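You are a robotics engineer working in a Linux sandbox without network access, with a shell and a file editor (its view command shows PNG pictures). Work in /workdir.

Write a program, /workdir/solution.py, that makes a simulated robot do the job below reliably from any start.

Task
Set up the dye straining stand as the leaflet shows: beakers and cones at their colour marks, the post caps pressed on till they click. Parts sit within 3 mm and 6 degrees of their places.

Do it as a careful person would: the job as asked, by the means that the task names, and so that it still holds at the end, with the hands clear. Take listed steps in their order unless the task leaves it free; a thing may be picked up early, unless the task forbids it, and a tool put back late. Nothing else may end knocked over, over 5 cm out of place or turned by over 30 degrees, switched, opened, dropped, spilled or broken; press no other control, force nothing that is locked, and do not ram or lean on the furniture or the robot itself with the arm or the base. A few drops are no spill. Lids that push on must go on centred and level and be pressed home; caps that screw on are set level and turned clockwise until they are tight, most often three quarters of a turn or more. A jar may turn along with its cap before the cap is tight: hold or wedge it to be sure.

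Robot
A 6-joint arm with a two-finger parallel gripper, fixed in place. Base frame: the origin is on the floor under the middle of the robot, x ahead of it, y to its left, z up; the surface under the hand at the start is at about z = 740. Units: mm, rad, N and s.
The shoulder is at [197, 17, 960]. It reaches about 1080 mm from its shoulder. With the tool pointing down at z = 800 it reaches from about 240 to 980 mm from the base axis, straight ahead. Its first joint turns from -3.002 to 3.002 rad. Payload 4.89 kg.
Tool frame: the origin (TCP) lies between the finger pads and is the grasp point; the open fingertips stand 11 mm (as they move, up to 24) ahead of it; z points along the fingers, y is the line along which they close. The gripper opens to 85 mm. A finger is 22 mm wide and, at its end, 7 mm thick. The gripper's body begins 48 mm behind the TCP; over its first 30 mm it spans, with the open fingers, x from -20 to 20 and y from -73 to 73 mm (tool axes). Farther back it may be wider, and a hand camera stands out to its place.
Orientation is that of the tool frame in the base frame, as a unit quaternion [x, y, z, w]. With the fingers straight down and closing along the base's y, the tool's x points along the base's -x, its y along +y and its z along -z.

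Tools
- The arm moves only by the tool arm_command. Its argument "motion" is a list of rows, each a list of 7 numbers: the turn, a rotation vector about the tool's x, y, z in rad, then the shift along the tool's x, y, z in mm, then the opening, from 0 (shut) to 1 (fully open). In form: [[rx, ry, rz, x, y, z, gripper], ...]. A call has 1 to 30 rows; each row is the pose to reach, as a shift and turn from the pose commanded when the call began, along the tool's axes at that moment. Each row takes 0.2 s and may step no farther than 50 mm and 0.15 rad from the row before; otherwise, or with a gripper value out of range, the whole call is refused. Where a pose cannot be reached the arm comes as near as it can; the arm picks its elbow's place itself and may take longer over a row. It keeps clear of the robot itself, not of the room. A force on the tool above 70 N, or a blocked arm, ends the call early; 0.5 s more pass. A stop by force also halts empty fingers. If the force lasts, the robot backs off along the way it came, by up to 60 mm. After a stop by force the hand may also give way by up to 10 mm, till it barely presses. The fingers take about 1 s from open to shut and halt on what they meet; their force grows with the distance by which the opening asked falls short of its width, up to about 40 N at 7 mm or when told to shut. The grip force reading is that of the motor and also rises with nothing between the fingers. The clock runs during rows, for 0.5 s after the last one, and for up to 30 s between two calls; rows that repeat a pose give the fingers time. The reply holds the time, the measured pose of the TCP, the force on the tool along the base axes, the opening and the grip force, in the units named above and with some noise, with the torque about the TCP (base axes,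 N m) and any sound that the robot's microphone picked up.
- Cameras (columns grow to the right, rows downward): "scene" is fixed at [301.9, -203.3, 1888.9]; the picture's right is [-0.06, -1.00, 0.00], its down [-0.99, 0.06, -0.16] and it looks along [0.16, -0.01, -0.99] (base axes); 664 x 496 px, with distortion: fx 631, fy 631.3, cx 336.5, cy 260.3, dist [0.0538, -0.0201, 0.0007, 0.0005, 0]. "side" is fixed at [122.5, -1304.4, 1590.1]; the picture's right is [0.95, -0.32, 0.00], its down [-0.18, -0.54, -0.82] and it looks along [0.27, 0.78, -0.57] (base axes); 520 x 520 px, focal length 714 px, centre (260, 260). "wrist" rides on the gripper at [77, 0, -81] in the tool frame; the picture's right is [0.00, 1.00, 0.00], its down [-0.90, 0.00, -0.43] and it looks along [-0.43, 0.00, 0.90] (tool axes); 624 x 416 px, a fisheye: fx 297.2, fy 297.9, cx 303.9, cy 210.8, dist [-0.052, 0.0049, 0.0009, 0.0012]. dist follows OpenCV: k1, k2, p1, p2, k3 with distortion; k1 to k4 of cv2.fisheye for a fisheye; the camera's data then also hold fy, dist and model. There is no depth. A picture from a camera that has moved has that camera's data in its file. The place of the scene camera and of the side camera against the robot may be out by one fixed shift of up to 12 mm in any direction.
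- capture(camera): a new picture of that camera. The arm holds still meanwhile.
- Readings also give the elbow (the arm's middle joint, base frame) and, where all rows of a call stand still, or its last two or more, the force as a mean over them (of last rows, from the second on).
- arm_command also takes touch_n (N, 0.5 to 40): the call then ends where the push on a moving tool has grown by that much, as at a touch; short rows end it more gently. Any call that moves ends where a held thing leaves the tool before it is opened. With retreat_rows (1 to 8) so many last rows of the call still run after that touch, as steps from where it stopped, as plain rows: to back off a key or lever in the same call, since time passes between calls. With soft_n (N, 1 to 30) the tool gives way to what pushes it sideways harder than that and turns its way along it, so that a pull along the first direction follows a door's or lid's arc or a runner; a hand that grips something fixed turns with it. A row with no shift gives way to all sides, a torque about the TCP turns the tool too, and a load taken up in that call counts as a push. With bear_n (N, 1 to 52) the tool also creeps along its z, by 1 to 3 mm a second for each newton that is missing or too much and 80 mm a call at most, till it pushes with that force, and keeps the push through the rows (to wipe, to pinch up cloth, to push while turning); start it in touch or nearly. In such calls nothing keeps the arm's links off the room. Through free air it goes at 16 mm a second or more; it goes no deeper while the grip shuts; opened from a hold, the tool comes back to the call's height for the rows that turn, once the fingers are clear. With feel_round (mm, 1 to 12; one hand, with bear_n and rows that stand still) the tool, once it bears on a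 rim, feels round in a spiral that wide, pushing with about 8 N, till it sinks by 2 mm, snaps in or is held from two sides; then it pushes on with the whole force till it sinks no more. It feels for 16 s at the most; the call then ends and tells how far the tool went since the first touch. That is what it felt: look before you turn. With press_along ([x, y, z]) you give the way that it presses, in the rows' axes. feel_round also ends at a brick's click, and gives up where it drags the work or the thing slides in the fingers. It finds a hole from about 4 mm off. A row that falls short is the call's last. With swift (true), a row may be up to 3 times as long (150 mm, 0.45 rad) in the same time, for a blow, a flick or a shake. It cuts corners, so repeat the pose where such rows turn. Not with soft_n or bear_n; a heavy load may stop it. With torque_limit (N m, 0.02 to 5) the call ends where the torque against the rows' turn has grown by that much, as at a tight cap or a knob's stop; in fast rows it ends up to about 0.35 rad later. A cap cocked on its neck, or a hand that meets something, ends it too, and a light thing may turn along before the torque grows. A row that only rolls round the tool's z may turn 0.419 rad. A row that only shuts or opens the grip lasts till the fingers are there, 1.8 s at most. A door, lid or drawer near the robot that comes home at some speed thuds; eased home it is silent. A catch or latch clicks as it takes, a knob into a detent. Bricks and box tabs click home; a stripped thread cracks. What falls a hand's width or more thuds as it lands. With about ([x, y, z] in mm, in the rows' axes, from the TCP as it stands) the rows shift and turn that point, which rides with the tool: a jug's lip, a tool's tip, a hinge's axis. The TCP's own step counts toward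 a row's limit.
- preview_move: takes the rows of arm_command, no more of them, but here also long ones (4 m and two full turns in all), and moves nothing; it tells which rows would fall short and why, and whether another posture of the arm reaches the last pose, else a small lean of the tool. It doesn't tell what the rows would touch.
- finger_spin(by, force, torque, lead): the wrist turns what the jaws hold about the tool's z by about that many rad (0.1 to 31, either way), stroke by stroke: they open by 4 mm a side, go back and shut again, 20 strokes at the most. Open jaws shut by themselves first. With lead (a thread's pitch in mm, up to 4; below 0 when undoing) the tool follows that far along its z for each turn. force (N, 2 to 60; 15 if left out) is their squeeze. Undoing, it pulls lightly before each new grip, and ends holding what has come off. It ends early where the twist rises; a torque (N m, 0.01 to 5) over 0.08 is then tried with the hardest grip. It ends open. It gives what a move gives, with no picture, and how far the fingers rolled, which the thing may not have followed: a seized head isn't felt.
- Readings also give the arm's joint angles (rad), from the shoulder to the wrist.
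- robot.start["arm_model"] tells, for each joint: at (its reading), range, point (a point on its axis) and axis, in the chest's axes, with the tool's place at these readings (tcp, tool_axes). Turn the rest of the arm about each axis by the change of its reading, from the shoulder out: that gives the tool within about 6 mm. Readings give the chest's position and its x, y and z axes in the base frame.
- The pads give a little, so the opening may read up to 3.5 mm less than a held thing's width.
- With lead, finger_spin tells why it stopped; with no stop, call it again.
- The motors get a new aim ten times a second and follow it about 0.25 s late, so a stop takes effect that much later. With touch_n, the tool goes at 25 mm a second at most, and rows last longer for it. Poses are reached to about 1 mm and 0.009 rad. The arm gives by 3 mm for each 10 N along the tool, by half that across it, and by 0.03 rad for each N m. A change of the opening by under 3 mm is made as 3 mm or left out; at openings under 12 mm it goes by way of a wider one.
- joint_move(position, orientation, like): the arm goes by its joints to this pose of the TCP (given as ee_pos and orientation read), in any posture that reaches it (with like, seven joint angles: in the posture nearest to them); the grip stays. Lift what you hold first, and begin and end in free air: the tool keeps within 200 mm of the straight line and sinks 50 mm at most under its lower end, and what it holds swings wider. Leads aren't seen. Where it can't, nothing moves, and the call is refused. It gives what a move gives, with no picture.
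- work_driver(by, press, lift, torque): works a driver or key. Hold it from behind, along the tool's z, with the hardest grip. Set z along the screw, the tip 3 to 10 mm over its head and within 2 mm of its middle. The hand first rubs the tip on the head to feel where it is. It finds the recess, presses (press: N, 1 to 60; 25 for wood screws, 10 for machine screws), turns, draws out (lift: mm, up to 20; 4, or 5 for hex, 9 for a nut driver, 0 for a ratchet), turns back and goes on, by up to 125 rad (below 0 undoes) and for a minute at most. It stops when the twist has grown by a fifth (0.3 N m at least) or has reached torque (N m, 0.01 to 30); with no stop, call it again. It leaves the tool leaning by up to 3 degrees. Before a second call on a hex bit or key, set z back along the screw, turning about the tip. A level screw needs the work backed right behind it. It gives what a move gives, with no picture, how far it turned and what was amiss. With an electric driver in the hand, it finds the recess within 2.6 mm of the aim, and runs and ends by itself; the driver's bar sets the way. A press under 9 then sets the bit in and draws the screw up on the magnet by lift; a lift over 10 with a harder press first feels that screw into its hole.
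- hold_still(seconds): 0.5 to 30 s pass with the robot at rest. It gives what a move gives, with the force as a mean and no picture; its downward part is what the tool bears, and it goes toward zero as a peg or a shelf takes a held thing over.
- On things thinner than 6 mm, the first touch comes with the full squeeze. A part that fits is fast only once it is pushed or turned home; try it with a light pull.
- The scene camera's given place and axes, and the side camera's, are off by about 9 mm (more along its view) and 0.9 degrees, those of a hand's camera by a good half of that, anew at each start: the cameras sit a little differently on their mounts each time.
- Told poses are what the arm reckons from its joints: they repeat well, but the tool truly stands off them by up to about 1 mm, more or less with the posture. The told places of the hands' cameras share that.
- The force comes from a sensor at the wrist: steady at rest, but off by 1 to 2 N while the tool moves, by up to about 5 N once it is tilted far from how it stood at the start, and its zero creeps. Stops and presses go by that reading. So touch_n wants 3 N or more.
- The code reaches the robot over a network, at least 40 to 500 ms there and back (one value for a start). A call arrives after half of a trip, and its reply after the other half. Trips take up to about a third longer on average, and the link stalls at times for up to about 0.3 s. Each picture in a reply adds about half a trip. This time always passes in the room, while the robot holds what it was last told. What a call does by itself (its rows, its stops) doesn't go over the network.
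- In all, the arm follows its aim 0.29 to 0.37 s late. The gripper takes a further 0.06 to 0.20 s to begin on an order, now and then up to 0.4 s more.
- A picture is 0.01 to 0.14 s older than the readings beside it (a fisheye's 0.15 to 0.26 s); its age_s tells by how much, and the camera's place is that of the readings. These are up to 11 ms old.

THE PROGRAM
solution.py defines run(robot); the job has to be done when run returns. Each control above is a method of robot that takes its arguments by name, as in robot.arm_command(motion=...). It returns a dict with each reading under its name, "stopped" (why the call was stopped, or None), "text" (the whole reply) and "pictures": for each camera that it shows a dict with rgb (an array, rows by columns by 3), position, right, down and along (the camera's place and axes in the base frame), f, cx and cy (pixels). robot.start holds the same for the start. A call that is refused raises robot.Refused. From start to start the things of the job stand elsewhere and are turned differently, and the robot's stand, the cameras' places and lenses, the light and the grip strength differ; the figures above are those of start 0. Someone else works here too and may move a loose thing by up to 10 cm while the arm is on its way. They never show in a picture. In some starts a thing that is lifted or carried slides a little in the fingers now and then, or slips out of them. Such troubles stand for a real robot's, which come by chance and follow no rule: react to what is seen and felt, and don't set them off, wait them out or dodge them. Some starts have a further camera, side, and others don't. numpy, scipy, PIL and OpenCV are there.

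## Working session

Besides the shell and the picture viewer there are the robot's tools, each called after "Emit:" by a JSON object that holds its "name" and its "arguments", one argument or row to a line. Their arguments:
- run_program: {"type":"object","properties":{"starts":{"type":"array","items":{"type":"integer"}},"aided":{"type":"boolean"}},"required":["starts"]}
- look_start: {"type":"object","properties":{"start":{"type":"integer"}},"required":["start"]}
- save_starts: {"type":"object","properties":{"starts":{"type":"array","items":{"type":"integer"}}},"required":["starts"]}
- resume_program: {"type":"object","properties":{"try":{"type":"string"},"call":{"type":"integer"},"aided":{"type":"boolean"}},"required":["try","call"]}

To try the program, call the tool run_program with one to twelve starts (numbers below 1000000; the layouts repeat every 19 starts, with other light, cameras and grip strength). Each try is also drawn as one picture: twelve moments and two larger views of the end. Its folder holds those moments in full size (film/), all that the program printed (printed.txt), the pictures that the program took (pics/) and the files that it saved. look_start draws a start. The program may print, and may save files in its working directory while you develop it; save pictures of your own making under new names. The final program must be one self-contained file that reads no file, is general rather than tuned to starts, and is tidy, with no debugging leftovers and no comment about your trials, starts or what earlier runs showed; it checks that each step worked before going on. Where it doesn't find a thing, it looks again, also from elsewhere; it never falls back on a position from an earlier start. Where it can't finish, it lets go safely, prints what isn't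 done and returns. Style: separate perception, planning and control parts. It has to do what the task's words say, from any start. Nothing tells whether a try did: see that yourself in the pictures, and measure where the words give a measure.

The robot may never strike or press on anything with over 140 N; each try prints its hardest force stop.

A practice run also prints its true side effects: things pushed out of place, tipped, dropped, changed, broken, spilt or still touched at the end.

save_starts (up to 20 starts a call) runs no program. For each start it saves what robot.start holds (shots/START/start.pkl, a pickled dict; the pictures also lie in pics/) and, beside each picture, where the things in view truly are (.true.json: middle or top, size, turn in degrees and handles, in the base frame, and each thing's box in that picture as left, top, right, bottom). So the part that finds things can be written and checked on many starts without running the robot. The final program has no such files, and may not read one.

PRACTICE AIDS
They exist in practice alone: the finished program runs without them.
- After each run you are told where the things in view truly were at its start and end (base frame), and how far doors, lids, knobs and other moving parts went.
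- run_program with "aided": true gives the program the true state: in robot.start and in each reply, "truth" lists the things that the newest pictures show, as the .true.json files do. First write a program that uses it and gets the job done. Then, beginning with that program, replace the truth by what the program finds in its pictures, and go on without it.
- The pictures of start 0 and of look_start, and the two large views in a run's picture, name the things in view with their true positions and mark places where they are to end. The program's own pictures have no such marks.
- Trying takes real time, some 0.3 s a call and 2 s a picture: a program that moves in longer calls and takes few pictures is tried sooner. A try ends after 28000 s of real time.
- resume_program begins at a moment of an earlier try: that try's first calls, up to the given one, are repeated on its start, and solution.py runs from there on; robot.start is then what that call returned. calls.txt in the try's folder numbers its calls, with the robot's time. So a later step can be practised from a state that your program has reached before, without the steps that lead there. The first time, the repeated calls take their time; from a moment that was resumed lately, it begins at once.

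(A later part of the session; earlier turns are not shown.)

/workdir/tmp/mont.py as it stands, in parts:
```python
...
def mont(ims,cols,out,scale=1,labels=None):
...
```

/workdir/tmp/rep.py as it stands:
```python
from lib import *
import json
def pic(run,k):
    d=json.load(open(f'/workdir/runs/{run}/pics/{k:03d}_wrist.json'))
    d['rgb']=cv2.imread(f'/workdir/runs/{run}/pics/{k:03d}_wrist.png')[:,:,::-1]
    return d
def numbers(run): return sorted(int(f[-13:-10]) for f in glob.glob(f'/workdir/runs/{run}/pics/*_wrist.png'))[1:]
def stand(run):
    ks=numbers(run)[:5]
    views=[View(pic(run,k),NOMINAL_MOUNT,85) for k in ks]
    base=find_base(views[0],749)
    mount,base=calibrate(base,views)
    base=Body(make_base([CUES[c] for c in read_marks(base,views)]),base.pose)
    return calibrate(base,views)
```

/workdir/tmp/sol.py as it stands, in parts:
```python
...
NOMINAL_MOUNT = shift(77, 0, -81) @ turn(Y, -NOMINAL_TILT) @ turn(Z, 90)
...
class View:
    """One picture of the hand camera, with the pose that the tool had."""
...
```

Emit:
{"name": "run_program", "arguments": {
  "starts": [119,120,121,122,123,124,125,126,127,128,129,130]
}}

```text
start 119: the program ran to its end; ended at 736 s after 391 calls; force stops 0; side effects: none; picture: runs/031_start119/film.png
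truly, at the start (base frame, mm): stand base middle [535.0, -190.0, 765.0], turned -90.0 degrees; well plate middle [356.0, 189.0, 755.0], turned 93.0 degrees; bridge middle [366.0, -168.0, 755.0], turned 91.0 degrees; square post middle [602.0, 191.0, 816.0], turned -90.0 degrees; square post middle [602.0, 111.0, 816.0], turned -90.0 degrees; yellow beaker middle [497.0, 113.0, 778.0], turned -90.0 degrees; yellow filter cone middle [603.0, -568.0, 789.0], turned -90.0 degrees; mesh sieve middle [455.0, -405.0, 759.0], turned -179.0 degrees; pink beaker middle [473.0, 45.0, 778.0], turned 101.0 degrees; pink filter cone middle [602.0, -420.0, 789.0], turned -90.0 degrees; mesh sieve middle [492.0, -488.0, 759.0], turned -90.0 degrees; teal beaker middle [531.0, 188.0, 778.0], turned -109.0 degrees; teal filter cone middle [602.0, -494.0, 789.0], turned -90.0 degrees; mesh sieve middle [463.0, -575.0, 759.0], turned -120.0 degrees; pestle middle [553.0, 21.0, 795.0], turned 119.0 degrees; post cap middle [397.0, -364.0, 758.0], turned 129.0 degrees
truly, at the end (base frame, mm): stand base middle [535.0, -190.0, 765.0], turned -90.0 degrees; well plate middle [553.0, -190.0, 777.0], turned -90.0 degrees; bridge middle [553.0, -191.0, 872.0], turned 90.0 degrees; square post middle [554.0, -318.0, 822.0], turned -180.0 degrees; square post middle [552.0, -62.0, 822.0], turned -90.0 degrees; yellow beaker middle [553.0, -117.0, 800.0], turned -164.0 degrees; yellow filter cone middle [553.0, -116.0, 860.0], turned -75.0 degrees; mesh sieve middle [553.0, -116.0, 895.0], turned -149.0 degrees; pink beaker middle [554.0, -190.0, 800.0], turned 72.0 degrees; pink filter cone middle [554.0, -191.0, 860.0], turned -89.0 degrees; mesh sieve middle [554.0, -191.0, 895.0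], turned -75.0 degrees; teal beaker middle [554.0, -265.0, 800.0], turned -169.0 degrees; teal filter cone middle [554.0, -265.0, 860.0], turned -75.0 degrees; mesh sieve middle [554.0, -264.0, 895.0], turned -105.0 degrees; pestle middle [500.0, -309.0, 801.0], turned 165.0 degrees; post cap middle [552.0, -62.0, 887.0], turned -171.0 degrees
The stand is set up.

start 120: the program ran to its end; ended at 719 s after 386 calls; force stops 0; side effects: none; picture: runs/031_start120/film.png
truly, at the start (base frame, mm): stand base middle [530.0, -290.0, 765.0], turned -90.0 degrees; well plate middle [370.0, 77.0, 755.0], turned 67.0 degrees; bridge middle [395.0, -290.0, 755.0], turned -90.0 degrees; square post middle [600.0, 90.0, 816.0], turned -90.0 degrees; square post middle [600.0, 10.0, 816.0], turned -90.0 degrees; yellow beaker middle [517.0, 23.0, 778.0], turned -157.0 degrees; yellow filter cone middle [595.0, -669.0, 789.0], turned -90.0 degrees; mesh sieve middle [485.0, -502.0, 759.0], turned -90.0 degrees; pink beaker middle [498.0, -95.0, 778.0], turned 95.0 degrees; pink filter cone middle [595.0, -521.0, 789.0], turned -90.0 degrees; mesh sieve middle [405.0, -682.0, 759.0], turned 93.0 degrees; teal beaker middle [493.0, 140.0, 778.0], turned 79.0 degrees; teal filter cone middle [595.0, -595.0, 789.0], turned -90.0 degrees; mesh sieve middle [514.0, -608.0, 759.0], turned 100.0 degrees; pestle middle [557.0, -51.0, 795.0], turned 36.0 degrees; post cap middle [383.0, -496.0, 758.0], turned -35.0 degrees
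truly, at the end (base frame, mm): stand base middle [530.0, -290.0, 765.0], turned -90.0 degrees; well plate middle [548.0, -290.0, 777.0], turned -90.0 degrees; bridge middle [549.0, -291.0, 872.0], turned -90.0 degrees; square post middle [548.0, -418.0, 822.0], turned -180.0 degrees; square post middle [548.0, -162.0, 822.0], turned -90.0 degrees; yellow beaker middle [549.0, -217.0, 800.0], turned 158.0 degrees; yellow filter cone middle [549.0, -216.0, 860.0], turned -76.0 degrees; mesh sieve middle [549.0, -216.0, 895.0], turned -75.0 degrees; pink beaker middle [548.0, -290.0, 800.0], turned 64.0 degrees; pink filter cone middle [549.0, -291.0, 860.0], turned -75.0 degrees; mesh sieve middle [548.0, -364.0, 895.0], turned 124.0 degrees; teal beaker middle [548.0, -365.0, 800.0], turned 18.0 degrees; teal filter cone middle [549.0, -365.0, 860.0], turned -75.0 degrees; mesh sieve middle [549.0, -291.0, 895.0], turned 70.0 degrees; pestle middle [493.0, -408.0, 801.0], turned 52.0 degrees; post cap middle [548.0, -162.0, 887.0], turned -6.0 degrees
The stand is set up.

start 121: the program ran to its end; ended at 796 s after 390 calls; force stops 0; side effects: none; picture: runs/031_start121/film.png
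truly, at the start (base frame, mm): stand base middle [532.0, -296.0, 765.0], turned -89.0 degrees; well plate middle [366.0, 53.0, 755.0], turned 80.0 degrees; bridge middle [387.0, -286.0, 755.0], turned 103.0 degrees; square post middle [598.0, 85.0, 816.0], turned -89.0 degrees; square post middle [599.0, 5.0, 816.0], turned -89.0 degrees; yellow beaker middle [524.0, 11.0, 778.0], turned -135.0 degrees; yellow filter cone middle [601.0, -674.0, 789.0], turned -89.0 degrees; mesh sieve middle [516.0, -516.0, 759.0], turned 87.0 degrees; pink beaker middle [511.0, -76.0, 778.0], turned 167.0 degrees; pink filter cone middle [600.0, -526.0, 789.0], turned -89.0 degrees; mesh sieve middle [424.0, -542.0, 759.0], turned -64.0 degrees; teal beaker middle [473.0, 89.0, 778.0], turned -3.0 degrees; teal filter cone middle [600.0, -600.0, 789.0], turned -89.0 degrees; mesh sieve middle [515.0, -708.0, 759.0], turned 71.0 degrees; pestle middle [576.0, -74.0, 795.0], turned -67.0 degrees; post cap middle [359.0, -580.0, 758.0], turned -91.0 degrees
truly, at the end (base frame, mm): stand base middle [532.0, -296.0, 765.0], turned -89.0 degrees; well plate middle [550.0, -296.0, 777.0], turned 91.0 degrees; bridge middle [550.0, -296.0, 872.0], turned 90.0 degrees; square post middle [552.0, -424.0, 822.0], turned -180.0 degrees; square post middle [549.0, -168.0, 822.0], turned -89.0 degrees; yellow beaker middle [549.0, -222.0, 800.0], turned 180.0 degrees; yellow filter cone middle [550.0, -222.0, 860.0], turned -75.0 degrees; mesh sieve middle [550.0, -222.0, 895.0], turned -153.0 degrees; pink beaker middle [551.0, -296.0, 800.0], turned 152.0 degrees; pink filter cone middle [551.0, -295.0, 860.0], turned -75.0 degrees; mesh sieve middle [550.0, -295.0, 895.0], turned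 -34.0 degrees; teal beaker middle [551.0, -371.0, 800.0], turned -63.0 degrees; teal filter cone middle [551.0, -370.0, 860.0], turned -74.0 degrees; mesh sieve middle [551.0, -370.0, 895.0], turned 40.0 degrees; pestle middle [498.0, -415.0, 801.0], turned -37.0 degrees; post cap middle [549.0, -168.0, 887.0], turned -60.0 degrees
The stand is set up.

start 122: the program ran to its end; ended at 787 s after 462 calls; force stops 0; side effects: none; picture: runs/031_start122/film.png
truly, at the start (base frame, mm): stand base middle [532.0, -377.0, 765.0], turned 100.0 degrees; well plate middle [377.0, -16.0, 755.0], turned -93.0 degrees; bridge middle [391.0, -390.0, 755.0], turned -90.0 degrees; square post middle [593.0, -9.0, 816.0], turned -90.0 degrees; square post middle [594.0, -89.0, 816.0], turned -90.0 degrees; yellow beaker middle [489.0, -87.0, 778.0], turned -90.0 degrees; yellow filter cone middle [594.0, -768.0, 789.0], turned -90.0 degrees; mesh sieve middle [483.0, -602.0, 759.0], turned -90.0 degrees; pink beaker middle [517.0, -156.0, 778.0], turned -118.0 degrees; pink filter cone middle [593.0, -620.0, 789.0], turned -90.0 degrees; mesh sieve middle [484.0, -688.0, 759.0], turned -90.0 degrees; teal beaker middle [473.0, -22.0, 778.0], turned 1.0 degrees; teal filter cone middle [594.0, -694.0, 789.0], turned -90.0 degrees; mesh sieve middle [518.0, -766.0, 759.0], turned -97.0 degrees; pestle middle [606.0, -129.0, 795.0], turned -154.0 degrees; post cap middle [308.0, -574.0, 749.0], turned 169.0 degrees
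truly, at the end (base frame, mm): stand base middle [532.0, -377.0, 765.0], turned 100.0 degrees; well plate middle [515.0, -381.0, 777.0], turned 100.0 degrees; bridge middle [515.0, -381.0, 872.0], turned -80.0 degrees; square post middle [493.0, -254.0, 822.0], turned -170.0 degrees; square post middle [536.0, -507.0, 822.0], turned -80.0 degrees; yellow beaker middle [528.0, -454.0, 800.0], turned -119.0 degrees; yellow filter cone middle [528.0, -453.0, 860.0], turned -90.0 degrees; mesh sieve middle [528.0, -453.0, 895.0], turned -92.0 degrees; pink beaker middle [515.0, -381.0, 800.0], turned -148.0 degrees; pink filter cone middle [515.0, -381.0, 860.0], turned -90.0 degrees; mesh sieve middle [515.0, -380.0, 895.0], turned -90.0 degrees; teal beaker middle [502.0, -308.0, 800.0], turned -44.0 degrees; teal filter cone middle [503.0, -308.0, 860.0], turned -75.0 degrees; mesh sieve middle [503.0, -308.0, 895.0], turned -142.0 degrees; pestle middle [548.0, -255.0, 801.0], turned -108.0 degrees; post cap middle [494.0, -254.0, 888.0], turned 178.0 degrees
The stand is set up.

start 123: the program ran to its end; ended at 851 s after 531 calls; force stops 0; side effects: none; picture: runs/031_start123/film.png
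truly, at the start (base frame, mm): stand base middle [480.0, -190.0, 765.0], turned -90.0 degrees; well plate middle [335.0, 80.0, 755.0], turned -87.0 degrees; bridge middle [345.0, -190.0, 755.0], turned -90.0 degrees; square post middle [550.0, 190.0, 816.0], turned -90.0 degrees; square post middle [550.0, 110.0, 816.0], turned -90.0 degrees; yellow beaker middle [496.0, 131.0, 778.0], turned -176.0 degrees; yellow filter cone middle [545.0, -569.0, 789.0], turned -90.0 degrees; mesh sieve middle [399.0, -389.0, 759.0], turned -166.0 degrees; pink beaker middle [460.0, 14.0, 778.0], turned -87.0 degrees; pink filter cone middle [545.0, -421.0, 789.0], turned -90.0 degrees; mesh sieve middle [435.0, -488.0, 759.0], turned -90.0 degrees; teal beaker middle [473.0, 214.0, 778.0], turned -149.0 degrees; teal filter cone middle [545.0, -495.0, 789.0], turned -90.0 degrees; mesh sieve middle [395.0, -574.0, 759.0], turned 166.0 degrees; pestle middle [449.0, 77.0, 795.0], turned 178.0 degrees; post cap middle [255.0, -438.0, 749.0], turned -148.0 degrees
truly, at the end (base frame, mm): stand base middle [480.0, -190.0, 765.0], turned -90.0 degrees; well plate middle [498.0, -190.0, 777.0], turned 90.0 degrees; bridge middle [499.0, -190.0, 872.0], turned -90.0 degrees; square post middle [498.0, -318.0, 822.0], turned 180.0 degrees; square post middle [498.0, -62.0, 822.0], turned -90.0 degrees; yellow beaker middle [498.0, -116.0, 800.0], turned 124.0 degrees; yellow filter cone middle [499.0, -116.0, 860.0], turned -75.0 degrees; mesh sieve middle [499.0, -116.0, 895.0], turned -136.0 degrees; pink beaker middle [499.0, -190.0, 800.0], turned -102.0 degrees; pink filter cone middle [499.0, -190.0, 860.0], turned -75.0 degrees; mesh sieve middle [499.0, -190.0, 895.0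], turned -75.0 degrees; teal beaker middle [498.0, -264.0, 800.0], turned 135.0 degrees; teal filter cone middle [499.0, -264.0, 860.0], turned -75.0 degrees; mesh sieve middle [499.0, -264.0, 895.0], turned -164.0 degrees; pestle middle [444.0, -307.0, 801.0], turned -167.0 degrees; post cap middle [498.0, -318.0, 887.0], turned -148.0 degrees
The stand is set up.

start 124: the program ran to its end; ended at 843 s after 545 calls; force stops 0; side effects: none; picture: runs/031_start124/film.png
truly, at the start (base frame, mm): stand base middle [530.0, -240.0, 765.0], turned -90.0 degrees; well plate middle [358.0, 82.0, 755.0], turned 94.0 degrees; bridge middle [345.0, -211.0, 754.0], turned -89.0 degrees; square post middle [600.0, 140.0, 816.0], turned -90.0 degrees; square post middle [600.0, 60.0, 816.0], turned -90.0 degrees; yellow beaker middle [450.0, 75.0, 778.0], turned -46.0 degrees; yellow filter cone middle [595.0, -619.0, 789.0], turned -90.0 degrees; mesh sieve middle [485.0, -452.0, 759.0], turned -90.0 degrees; pink beaker middle [535.0, 38.0, 778.0], turned 65.0 degrees; pink filter cone middle [595.0, -471.0, 789.0], turned -90.0 degrees; mesh sieve middle [514.0, -571.0, 759.0], turned 17.0 degrees; teal beaker middle [492.0, 180.0, 778.0], turned 66.0 degrees; teal filter cone middle [595.0, -545.0, 789.0], turned -90.0 degrees; mesh sieve middle [397.0, -628.0, 759.0], turned 105.0 degrees; pestle middle [470.0, -46.0, 795.0], turned 25.0 degrees; post cap middle [395.0, -480.0, 758.0], turned -90.0 degrees
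truly, at the end (base frame, mm): stand base middle [530.0, -240.0, 765.0], turned -90.0 degrees; well plate middle [548.0, -240.0, 777.0], turned -90.0 degrees; bridge middle [549.0, -240.0, 872.0], turned -90.0 degrees; square post middle [548.0, -368.0, 822.0], turned 180.0 degrees; square post middle [548.0, -112.0, 822.0], turned -91.0 degrees; yellow beaker middle [548.0, -166.0, 800.0], turned 81.0 degrees; yellow filter cone middle [549.0, -166.0, 860.0], turned -76.0 degrees; mesh sieve middle [549.0, -166.0, 895.0], turned -60.0 degrees; pink beaker middle [548.0, -240.0, 800.0], turned 32.0 degrees; pink filter cone middle [549.0, -240.0, 860.0], turned -88.0 degrees; mesh sieve middle [549.0, -240.0, 895.0], turned -13.0 degrees; teal beaker middle [548.0, -314.0, 800.0], turned 6.0 degrees; teal filter cone middle [549.0, -314.0, 860.0], turned -75.0 degrees; mesh sieve middle [549.0, -314.0, 895.0], turned 134.0 degrees; pestle middle [494.0, -358.0, 801.0], turned 55.0 degrees; post cap middle [548.0, -112.0, 887.0], turned -60.0 degrees
Setback: the yellow beaker slipped out of the fingers.
The stand is set up.

start 125: the program ran to its end; ended at 865 s after 568 calls; force stops 0; side effects: none; picture: runs/031_start125/film.png
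truly, at the start (base frame, mm): stand base middle [480.0, -290.0, 765.0], turned -90.0 degrees; well plate middle [345.0, 15.0, 755.0], turned -90.0 degrees; bridge middle [345.0, -290.0, 755.0], turned -90.0 degrees; square post middle [550.0, 90.0, 816.0], turned -90.0 degrees; square post middle [550.0, 10.0, 816.0], turned -90.0 degrees; yellow beaker middle [445.0, 13.0, 778.0], turned -90.0 degrees; yellow filter cone middle [545.0, -669.0, 789.0], turned -90.0 degrees; mesh sieve middle [415.0, -510.0, 759.0], turned 3.0 degrees; pink beaker middle [460.0, -69.0, 778.0], turned -159.0 degrees; pink filter cone middle [545.0, -521.0, 789.0], turned -90.0 degrees; mesh sieve middle [456.0, -652.0, 759.0], turned -69.0 degrees; teal beaker middle [423.0, 92.0, 778.0], turned -99.0 degrees; teal filter cone middle [545.0, -595.0, 789.0], turned -90.0 degrees; mesh sieve middle [347.0, -699.0, 759.0], turned 30.0 degrees; pestle middle [540.0, -93.0, 795.0], turned 90.0 degrees; post cap middle [259.0, -483.0, 749.0], turned -30.0 degrees
truly, at the end (base frame, mm): stand base middle [480.0, -290.0, 765.0], turned -90.0 degrees; well plate middle [498.0, -290.0, 777.0], turned -90.0 degrees; bridge middle [498.0, -291.0, 872.0], turned -90.0 degrees; square post middle [498.0, -418.0, 822.0], turned 180.0 degrees; square post middle [498.0, -162.0, 822.0], turned -90.0 degrees; yellow beaker middle [498.0, -215.0, 800.0], turned -135.0 degrees; yellow filter cone middle [498.0, -217.0, 860.0], turned -76.0 degrees; mesh sieve middle [498.0, -216.0, 895.0], turned 33.0 degrees; pink beaker middle [498.0, -291.0, 800.0], turned -174.0 degrees; pink filter cone middle [499.0, -290.0, 860.0], turned -75.0 degrees; mesh sieve middle [498.0, -290.0, 895.0], turned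 -99.0 degrees; teal beaker middle [498.0, -364.0, 800.0], turned -160.0 degrees; teal filter cone middle [499.0, -365.0, 860.0], turned -90.0 degrees; mesh sieve middle [498.0, -364.0, 895.0], turned 45.0 degrees; pestle middle [443.0, -408.0, 801.0], turned 150.0 degrees; post cap middle [498.0, -418.0, 887.0], turned 89.0 degrees
The stand is set up.

start 126: the program ran to its end; ended at 779 s after 423 calls; force stops 0; side effects: none; picture: runs/031_start126/film.png
truly, at the start (base frame, mm): stand base middle [580.0, -390.0, 765.0], turned -90.0 degrees; well plate middle [461.0, -5.0, 755.0], turned -86.0 degrees; bridge middle [445.0, -390.0, 755.0], turned -90.0 degrees; square post middle [650.0, -10.0, 816.0], turned -90.0 degrees; square post middle [650.0, -90.0, 816.0], turned -90.0 degrees; yellow beaker middle [577.0, -44.0, 778.0], turned 32.0 degrees; yellow filter cone middle [645.0, -769.0, 789.0], turned -90.0 degrees; mesh sieve middle [561.0, -606.0, 759.0], turned 74.0 degrees; pink beaker middle [589.0, -127.0, 778.0], turned -40.0 degrees; pink filter cone middle [645.0, -621.0, 789.0], turned -90.0 degrees; mesh sieve middle [535.0, -688.0, 759.0], turned -90.0 degrees; teal beaker middle [566.0, 58.0, 774.0], turned 141.0 degrees; teal filter cone middle [645.0, -695.0, 789.0], turned -90.0 degrees; mesh sieve middle [491.0, -800.0, 759.0], turned -88.0 degrees; pestle middle [624.0, -195.0, 795.0], turned -133.0 degrees; post cap middle [420.0, -609.0, 758.0], turned -174.0 degrees
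truly, at the end (base frame, mm): stand base middle [580.0, -390.0, 765.0], turned -90.0 degrees; well plate middle [598.0, -390.0, 777.0], turned -90.0 degrees; bridge middle [598.0, -390.0, 872.0], turned -90.0 degrees; square post middle [599.0, -518.0, 822.0], turned -180.0 degrees; square post middle [598.0, -262.0, 822.0], turned -90.0 degrees; yellow beaker middle [598.0, -316.0, 800.0], turned -12.0 degrees; yellow filter cone middle [599.0, -317.0, 860.0], turned -76.0 degrees; mesh sieve middle [599.0, -316.0, 895.0], turned 13.0 degrees; pink beaker middle [598.0, -390.0, 800.0], turned -55.0 degrees; pink filter cone middle [599.0, -390.0, 860.0], turned -78.0 degrees; mesh sieve middle [599.0, -390.0, 895.0], turned -75.0 degrees; teal beaker middle [598.0, -464.0, 800.0], turned -10.0 degrees; teal filter cone middle [599.0, -464.0, 860.0], turned -78.0 degrees; mesh sieve middle [599.0, -464.0, 895.0], turned -58.0 degrees; pestle middle [544.0, -508.0, 801.0], turned -58.0 degrees; post cap middle [598.0, -262.0, 887.0], turned -145.0 degrees
Setback: the bridge slipped out of the fingers.
The stand is set up.

start 127: the program ran to its end; ended at 773 s after 435 calls; force stops 0; side effects: none; picture: runs/031_start127/film.png
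truly, at the start (base frame, mm): stand base middle [530.0, -240.0, 765.0], turned -90.0 degrees; well plate middle [395.0, 65.0, 755.0], turned -90.0 degrees; bridge middle [395.0, -240.0, 755.0], turned -90.0 degrees; square post middle [600.0, 140.0, 816.0], turned -90.0 degrees; square post middle [600.0, 60.0, 816.0], turned -90.0 degrees; yellow beaker middle [473.0, 62.0, 778.0], turned -148.0 degrees; yellow filter cone middle [595.0, -619.0, 789.0], turned -90.0 degrees; mesh sieve middle [485.0, -452.0, 759.0], turned -90.0 degrees; pink beaker middle [478.0, -44.0, 778.0], turned 120.0 degrees; pink filter cone middle [595.0, -471.0, 789.0], turned -90.0 degrees; mesh sieve middle [485.0, -538.0, 759.0], turned -90.0 degrees; teal beaker middle [495.0, 145.0, 778.0], turned -90.0 degrees; teal filter cone middle [595.0, -545.0, 789.0], turned -90.0 degrees; mesh sieve middle [464.0, -637.0, 759.0], turned -72.0 degrees; pestle middle [565.0, -29.0, 795.0], turned 52.0 degrees; post cap middle [395.0, -480.0, 758.0], turned -90.0 degrees
truly, at the end (base frame, mm): stand base middle [530.0, -240.0, 765.0], turned -90.0 degrees; well plate middle [548.0, -240.0, 777.0], turned -90.0 degrees; bridge middle [549.0, -240.0, 872.0], turned -90.0 degrees; square post middle [548.0, -368.0, 822.0], turned 180.0 degrees; square post middle [548.0, -112.0, 822.0], turned -90.0 degrees; yellow beaker middle [549.0, -166.0, 800.0], turned 168.0 degrees; yellow filter cone middle [549.0, -166.0, 860.0], turned -75.0 degrees; mesh sieve middle [549.0, -166.0, 895.0], turned -63.0 degrees; pink beaker middle [548.0, -240.0, 800.0], turned 104.0 degrees; pink filter cone middle [549.0, -240.0, 860.0], turned -89.0 degrees; mesh sieve middle [548.0, -240.0, 895.0],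 turned -75.0 degrees; teal beaker middle [548.0, -315.0, 800.0], turned -150.0 degrees; teal filter cone middle [549.0, -314.0, 860.0], turned -76.0 degrees; mesh sieve middle [549.0, -314.0, 895.0], turned -36.0 degrees; pestle middle [494.0, -358.0, 801.0], turned 106.0 degrees; post cap middle [548.0, -112.0, 887.0], turned -15.0 degrees
Setback: the fingers did not close on the well plate.
Setback: the pestle slipped out of the fingers.
The stand is set up.

start 128: the program ran to its end; ended at 766 s after 530 calls; force stops 0; side effects: none; picture: runs/031_start128/film.png
truly, at the start (base frame, mm): stand base middle [421.0, -243.0, 765.0], turned -89.0 degrees; well plate middle [244.0, 83.0, 755.0], turned 79.0 degrees; bridge middle [286.0, -246.0, 755.0], turned -89.0 degrees; square post middle [481.0, 139.0, 816.0], turned -89.0 degrees; square post middle [483.0, 59.0, 816.0], turned -89.0 degrees; yellow beaker middle [378.0, 59.0, 778.0], turned -89.0 degrees; yellow filter cone middle [495.0, -620.0, 789.0], turned -89.0 degrees; mesh sieve middle [376.0, -469.0, 759.0], turned -1.0 degrees; pink beaker middle [395.0, -45.0, 778.0], turned 46.0 degrees; pink filter cone middle [491.0, -472.0, 789.0], turned -89.0 degrees; mesh sieve middle [361.0, -549.0, 759.0], turned -169.0 degrees; teal beaker middle [354.0, 144.0, 778.0], turned 12.0 degrees; teal filter cone middle [493.0, -546.0, 789.0], turned -89.0 degrees; mesh sieve middle [336.0, -641.0, 759.0], turned 54.0 degrees; pestle middle [485.0, -26.0, 795.0], turned -89.0 degrees; post cap middle [268.0, -480.0, 758.0], turned 118.0 degrees
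truly, at the end (base frame, mm): stand base middle [421.0, -243.0, 765.0], turned -89.0 degrees; well plate middle [439.0, -243.0, 777.0], turned -89.0 degrees; bridge middle [439.0, -243.0, 872.0], turned -88.0 degrees; square post middle [442.0, -370.0, 822.0], turned -179.0 degrees; square post middle [436.0, -115.0, 822.0], turned -89.0 degrees; yellow beaker middle [437.0, -169.0, 800.0], turned -29.0 degrees; yellow filter cone middle [437.0, -169.0, 860.0], turned -73.0 degrees; mesh sieve middle [437.0, -168.0, 895.0], turned 29.0 degrees; pink beaker middle [440.0, -243.0, 800.0], turned 31.0 degrees; pink filter cone middle [440.0, -243.0, 860.0], turned -74.0 degrees; mesh sieve middle [440.0, -243.0, 895.0], turned -140.0 degrees; teal beaker middle [441.0, -317.0, 800.0], turned 57.0 degrees; teal filter cone middle [441.0, -317.0, 860.0], turned -89.0 degrees; mesh sieve middle [441.0, -316.0, 895.0], turned 69.0 degrees; pestle middle [387.0, -362.0, 801.0], turned -74.0 degrees; post cap middle [436.0, -115.0, 887.0], turned 151.0 degrees
Setback: the fingers did not close on the cap.
The stand is set up.

start 129: the program ran to its end; ended at 870 s after 446 calls; force stops 0; side effects: none; picture: runs/031_start129/film.png
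truly, at the start (base frame, mm): stand base middle [430.0, -190.0, 765.0], turned -90.0 degrees; well plate middle [283.0, 151.0, 755.0], turned -99.0 degrees; bridge middle [295.0, -190.0, 755.0], turned -90.0 degrees; square post middle [500.0, 190.0, 816.0], turned -90.0 degrees; square post middle [500.0, 110.0, 816.0], turned -90.0 degrees; yellow beaker middle [424.0, 114.0, 778.0], turned -100.0 degrees; yellow filter cone middle [495.0, -569.0, 789.0], turned -90.0 degrees; mesh sieve middle [415.0, -413.0, 759.0], turned 1.0 degrees; pink beaker middle [431.0, 24.0, 778.0], turned 128.0 degrees; pink filter cone middle [495.0, -421.0, 789.0], turned -90.0 degrees; mesh sieve middle [385.0, -488.0, 759.0], turned -90.0 degrees; teal beaker middle [412.0, 220.0, 778.0], turned -143.0 degrees; teal filter cone middle [495.0, -495.0, 789.0], turned -90.0 degrees; mesh sieve middle [391.0, -586.0, 759.0], turned 104.0 degrees; pestle middle [523.0, -136.0, 795.0], turned 148.0 degrees; post cap middle [251.0, -426.0, 758.0], turned -78.0 degrees
truly, at the end (base frame, mm): stand base middle [430.0, -190.0, 765.0], turned -90.0 degrees; well plate middle [448.0, -190.0, 777.0], turned 90.0 degrees; bridge middle [448.0, -191.0, 872.0], turned -90.0 degrees; square post middle [448.0, -318.0, 822.0], turned 180.0 degrees; square post middle [448.0, -62.0, 822.0], turned -90.0 degrees; yellow beaker middle [448.0, -116.0, 800.0], turned -160.0 degrees; yellow filter cone middle [449.0, -116.0, 860.0], turned -76.0 degrees; mesh sieve middle [449.0, -116.0, 895.0], turned -134.0 degrees; pink beaker middle [448.0, -191.0, 800.0], turned 113.0 degrees; pink filter cone middle [449.0, -191.0, 860.0], turned -76.0 degrees; mesh sieve middle [449.0, -191.0, 895.0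], turned -76.0 degrees; teal beaker middle [449.0, -265.0, 800.0], turned 142.0 degrees; teal filter cone middle [449.0, -265.0, 860.0], turned -75.0 degrees; mesh sieve middle [449.0, -264.0, 895.0], turned 104.0 degrees; pestle middle [394.0, -309.0, 801.0], turned -17.0 degrees; post cap middle [448.0, -62.0, 887.0], turned -33.0 degrees
The stand is set up.

start 130: the program ran to its end; ended at 948 s after 508 calls; force stops 0; side effects: none; picture: runs/031_start130/film.png
truly, at the start (base frame, mm): stand base middle [584.0, -194.0, 765.0], turned -91.0 degrees; well plate middle [423.0, 193.0, 755.0], turned 79.0 degrees; bridge middle [429.0, -111.0, 755.0], turned -94.0 degrees; square post middle [659.0, 185.0, 816.0], turned -91.0 degrees; square post middle [658.0, 105.0, 816.0], turned -91.0 degrees; yellow beaker middle [570.0, 128.0, 778.0], turned -178.0 degrees; yellow filter cone middle [643.0, -574.0, 789.0], turned -91.0 degrees; mesh sieve middle [536.0, -405.0, 759.0], turned -91.0 degrees; pink beaker middle [565.0, 7.0, 778.0], turned 105.0 degrees; pink filter cone middle [645.0, -426.0, 789.0], turned -91.0 degrees; mesh sieve middle [542.0, -557.0, 759.0], turned -88.0 degrees; teal beaker middle [547.0, 250.0, 775.0], turned -123.0 degrees; teal filter cone middle [644.0, -500.0, 789.0], turned -91.0 degrees; mesh sieve middle [463.0, -608.0, 759.0], turned 69.0 degrees; pestle middle [651.0, 61.0, 795.0], turned 175.0 degrees; post cap middle [360.0, -396.0, 749.0], turned 103.0 degrees
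truly, at the end (base frame, mm): stand base middle [584.0, -194.0, 765.0], turned -91.0 degrees; well plate middle [602.0, -194.0, 777.0], turned -91.0 degrees; bridge middle [602.0, -194.0, 872.0], turned -91.0 degrees; square post middle [600.0, -322.0, 822.0], turned -91.0 degrees; square post middle [604.0, -66.0, 822.0], turned -1.0 degrees; yellow beaker middle [603.0, -120.0, 800.0], turned 128.0 degrees; yellow filter cone middle [603.0, -120.0, 860.0], turned -77.0 degrees; mesh sieve middle [603.0, -120.0, 895.0], turned -61.0 degrees; pink beaker middle [601.0, -194.0, 800.0], turned 91.0 degrees; pink filter cone middle [602.0, -195.0, 860.0], turned -90.0 degrees; mesh sieve middle [602.0, -194.0, 895.0], turned -102.0 degrees; teal beaker middle [601.0, -268.0, 800.0], turned 87.0 degrees; teal filter cone middle [602.0, -269.0, 860.0], turned -91.0 degrees; mesh sieve middle [602.0, -268.0, 895.0], turned 79.0 degrees; pestle middle [547.0, -312.0, 801.0], turned 173.0 degrees; post cap middle [600.0, -322.0, 887.0], turned -11.0 degrees
Setback: the sieve slipped out of the fingers.
The stand is set up.
```

```bash
cd /workdir/tmp; python3 - <<'E'
from rep import *
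ims=[];labels=[]
for s in range(119,131):
    run=f'031_start{s}'
    ks=numbers(run)
    ims.append(cv2.imread(f'/workdir/runs/{run}/pics/{ks[-1]:03d}_wrist.png')[70:290,170:490]); labels.append(s)
mont(ims,3,'a.png',1.6,labels)
for run,lo,hi in (('031_start127',28,70),('031_start128',200,400)):
    print(run)
    for k in numbers(run):
        if lo<k<hi:
            v=View(pic(run,k),NOMINAL_MOUNT,85); print(k,np.round(v.tool[:3,3]).astype(int),end='; ')
    print()
E
```

```text
031_start127
32 [ 484  150 1009]; 40 [394 118 829]; 48 [395  66 989]; 52 [387  35 930]; 55 [388  36 930]; 59 [388  35 930]; 66 [387  -2 826]; 
031_start128
206 [394 -46 858]; 211 [394 -45 803]; 215 [ 439 -243  882]; 218 [ 439 -243  843]; 222 [ 439 -243  825]; 226 [ 439 -242  880]; 273 [353 149 858]; 278 [355 144 802]; 283 [ 442 -315  880]; 286 [ 441 -317  843]; 290 [ 439 -316  824]; 294 [ 437 -311  879]; 299 [ 285 -246  826]; 303 [ 286 -246  769]; 306 [ 378 -243  940]; 310 [ 439 -243  915]; 314 [ 439 -243  886]; 318 [ 439 -242  941]; 321 [ 267 -480  935]; 325 [ 267 -480  935]; 328 [ 364 -328  933]; 332 [ 300 -546  935]; 336 [ 299 -545  934]; 339 [ 378 -350  934]; 342 [ 269 -489  831]; 351 [ 419 -153 1019]; 354 [ 423 -333 1017]; 357 [ 268 -480  987]; 360 [ 305 -398  934]; 364 [ 306 -398  934]; 367 [ 359 -325  935]; 370 [ 308 -407  831]; 375 [ 305 -400  776]; 379 [ 435 -114  961]; 381 [ 437 -116  924]; 385 [ 437 -116  906]; 396 [ 435 -113  943]; 398 [ 300 -546  830]; 
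```

View /workdir/tmp/a.png

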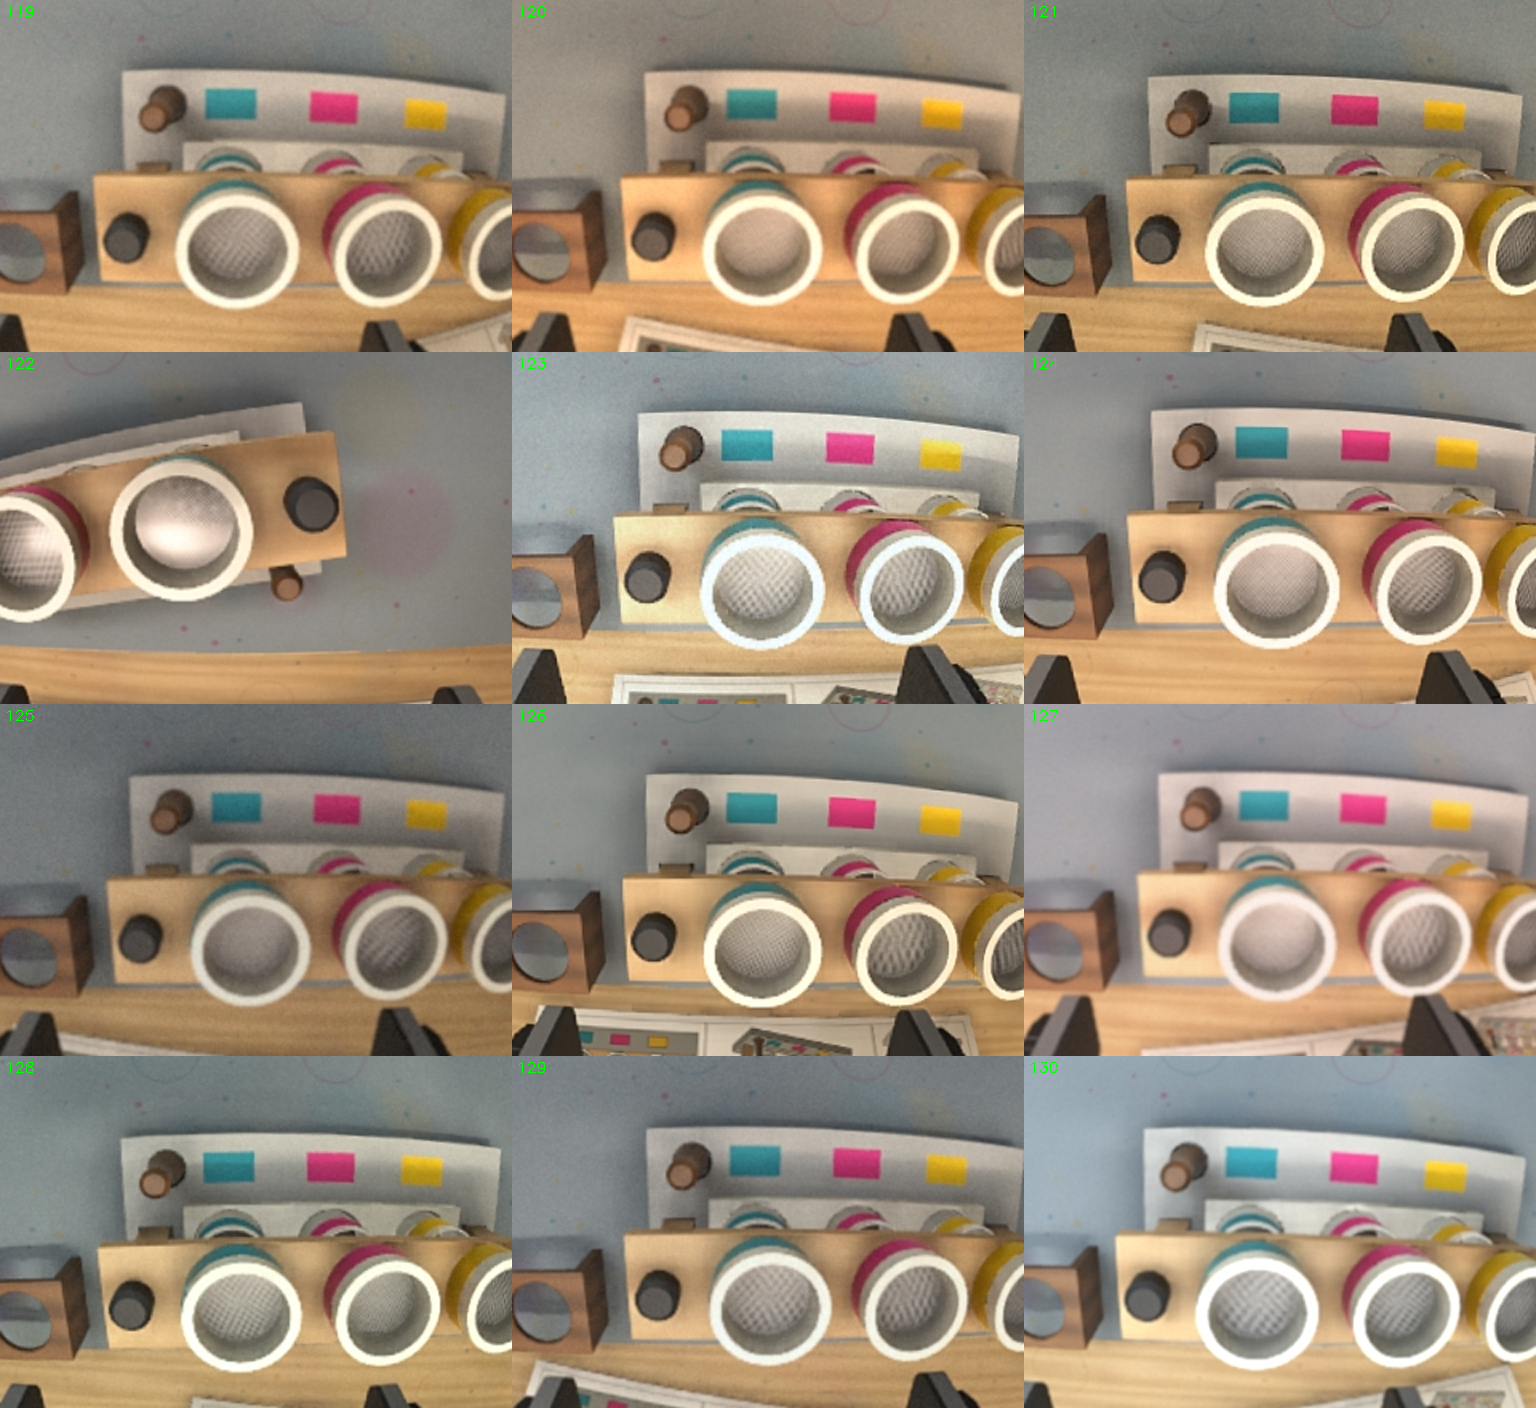

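```bash
cd /workdir/tmp; python3 - <<'E'
from rep import *
ims=[];labels=[]
for s in range(119,131):
    run=f'031_start{s}'
    ks=numbers(run)
    ims.append(cv2.imread(f'/workdir/runs/{run}/pics/{ks[-2]:03d}_wrist.png')[70:290,150:470]); labels.append(s)
for run,ks in (('031_start127',(40,48)),('031_start128',(342,357))):
    for k in ks:
        ims.append(cv2.resize(cv2.imread(f'/workdir/runs/{run}/pics/{k:03d}_wrist.png')[:400,20:602],(320,220),interpolation=cv2.INTER_AREA)); labels.append(f'{run[-3:]}/{k}')
mont(ims,4,'a.png',1.15,labels)
E
```

```text
(no output)
```

View /workdir/tmp/a.png

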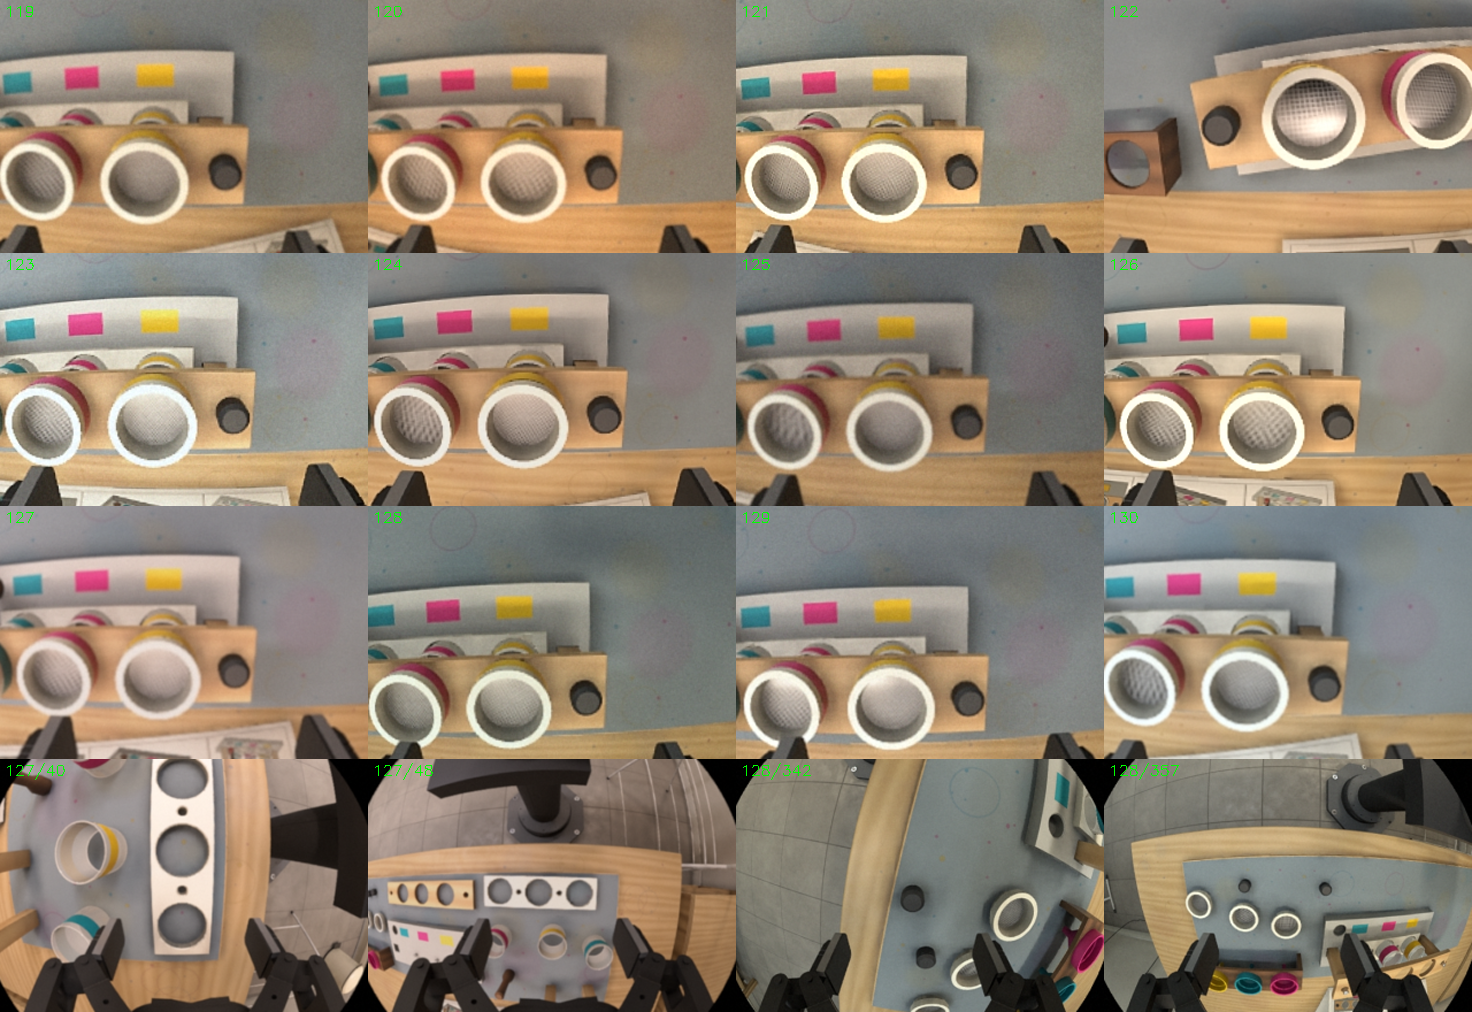

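```bash
cd /workdir; cmp solution.py runs/031_start130/solution.py && echo same; grep -nE "open\(|pickle|truth|dprint|imwrite|imread|os\.|start [0-9]|trial" solution.py; grep -nE "^(import|from) " solution.py; sed -n 1,22p solution.py; grep -n "^# [A-Z]" solution.py | head -30
```

```text
same
6:import time
7:from collections import Counter
8:from copy import copy
9:from dataclasses import dataclass
10:from itertools import permutations, product
12:import cv2
13:import numpy as np
14:from scipy.spatial.transform import Rotation
"""Assembles the dye straining stand with one arm and its hand camera.

The file has five parts: geometry, the kit's shapes, perception, planning and control.
Lengths are in mm, poses are 4 x 4 matrices in the robot's base frame.
"""
import time
from collections import Counter
from copy import copy
from dataclasses import dataclass
from itertools import permutations, product

import cv2
import numpy as np
from scipy.spatial.transform import Rotation

# ======================================================================================
# Geometry
# ======================================================================================

X, Y, Z = np.eye(3)


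17:# Geometry
101:# The kit's shapes
104:# A cue weighs red, green and blue so that it is higher on a thing than beside it.
383:# The hand as boxes (middle, half size) in the tool frame.
419:# Perception: cameras and the fitting of shapes to pictures
743:# Perception: searching pictures for a shape
888:# Perception: what stands where
1277:# Planning
1746:# Control: the arm
1835:# Control: the job
```

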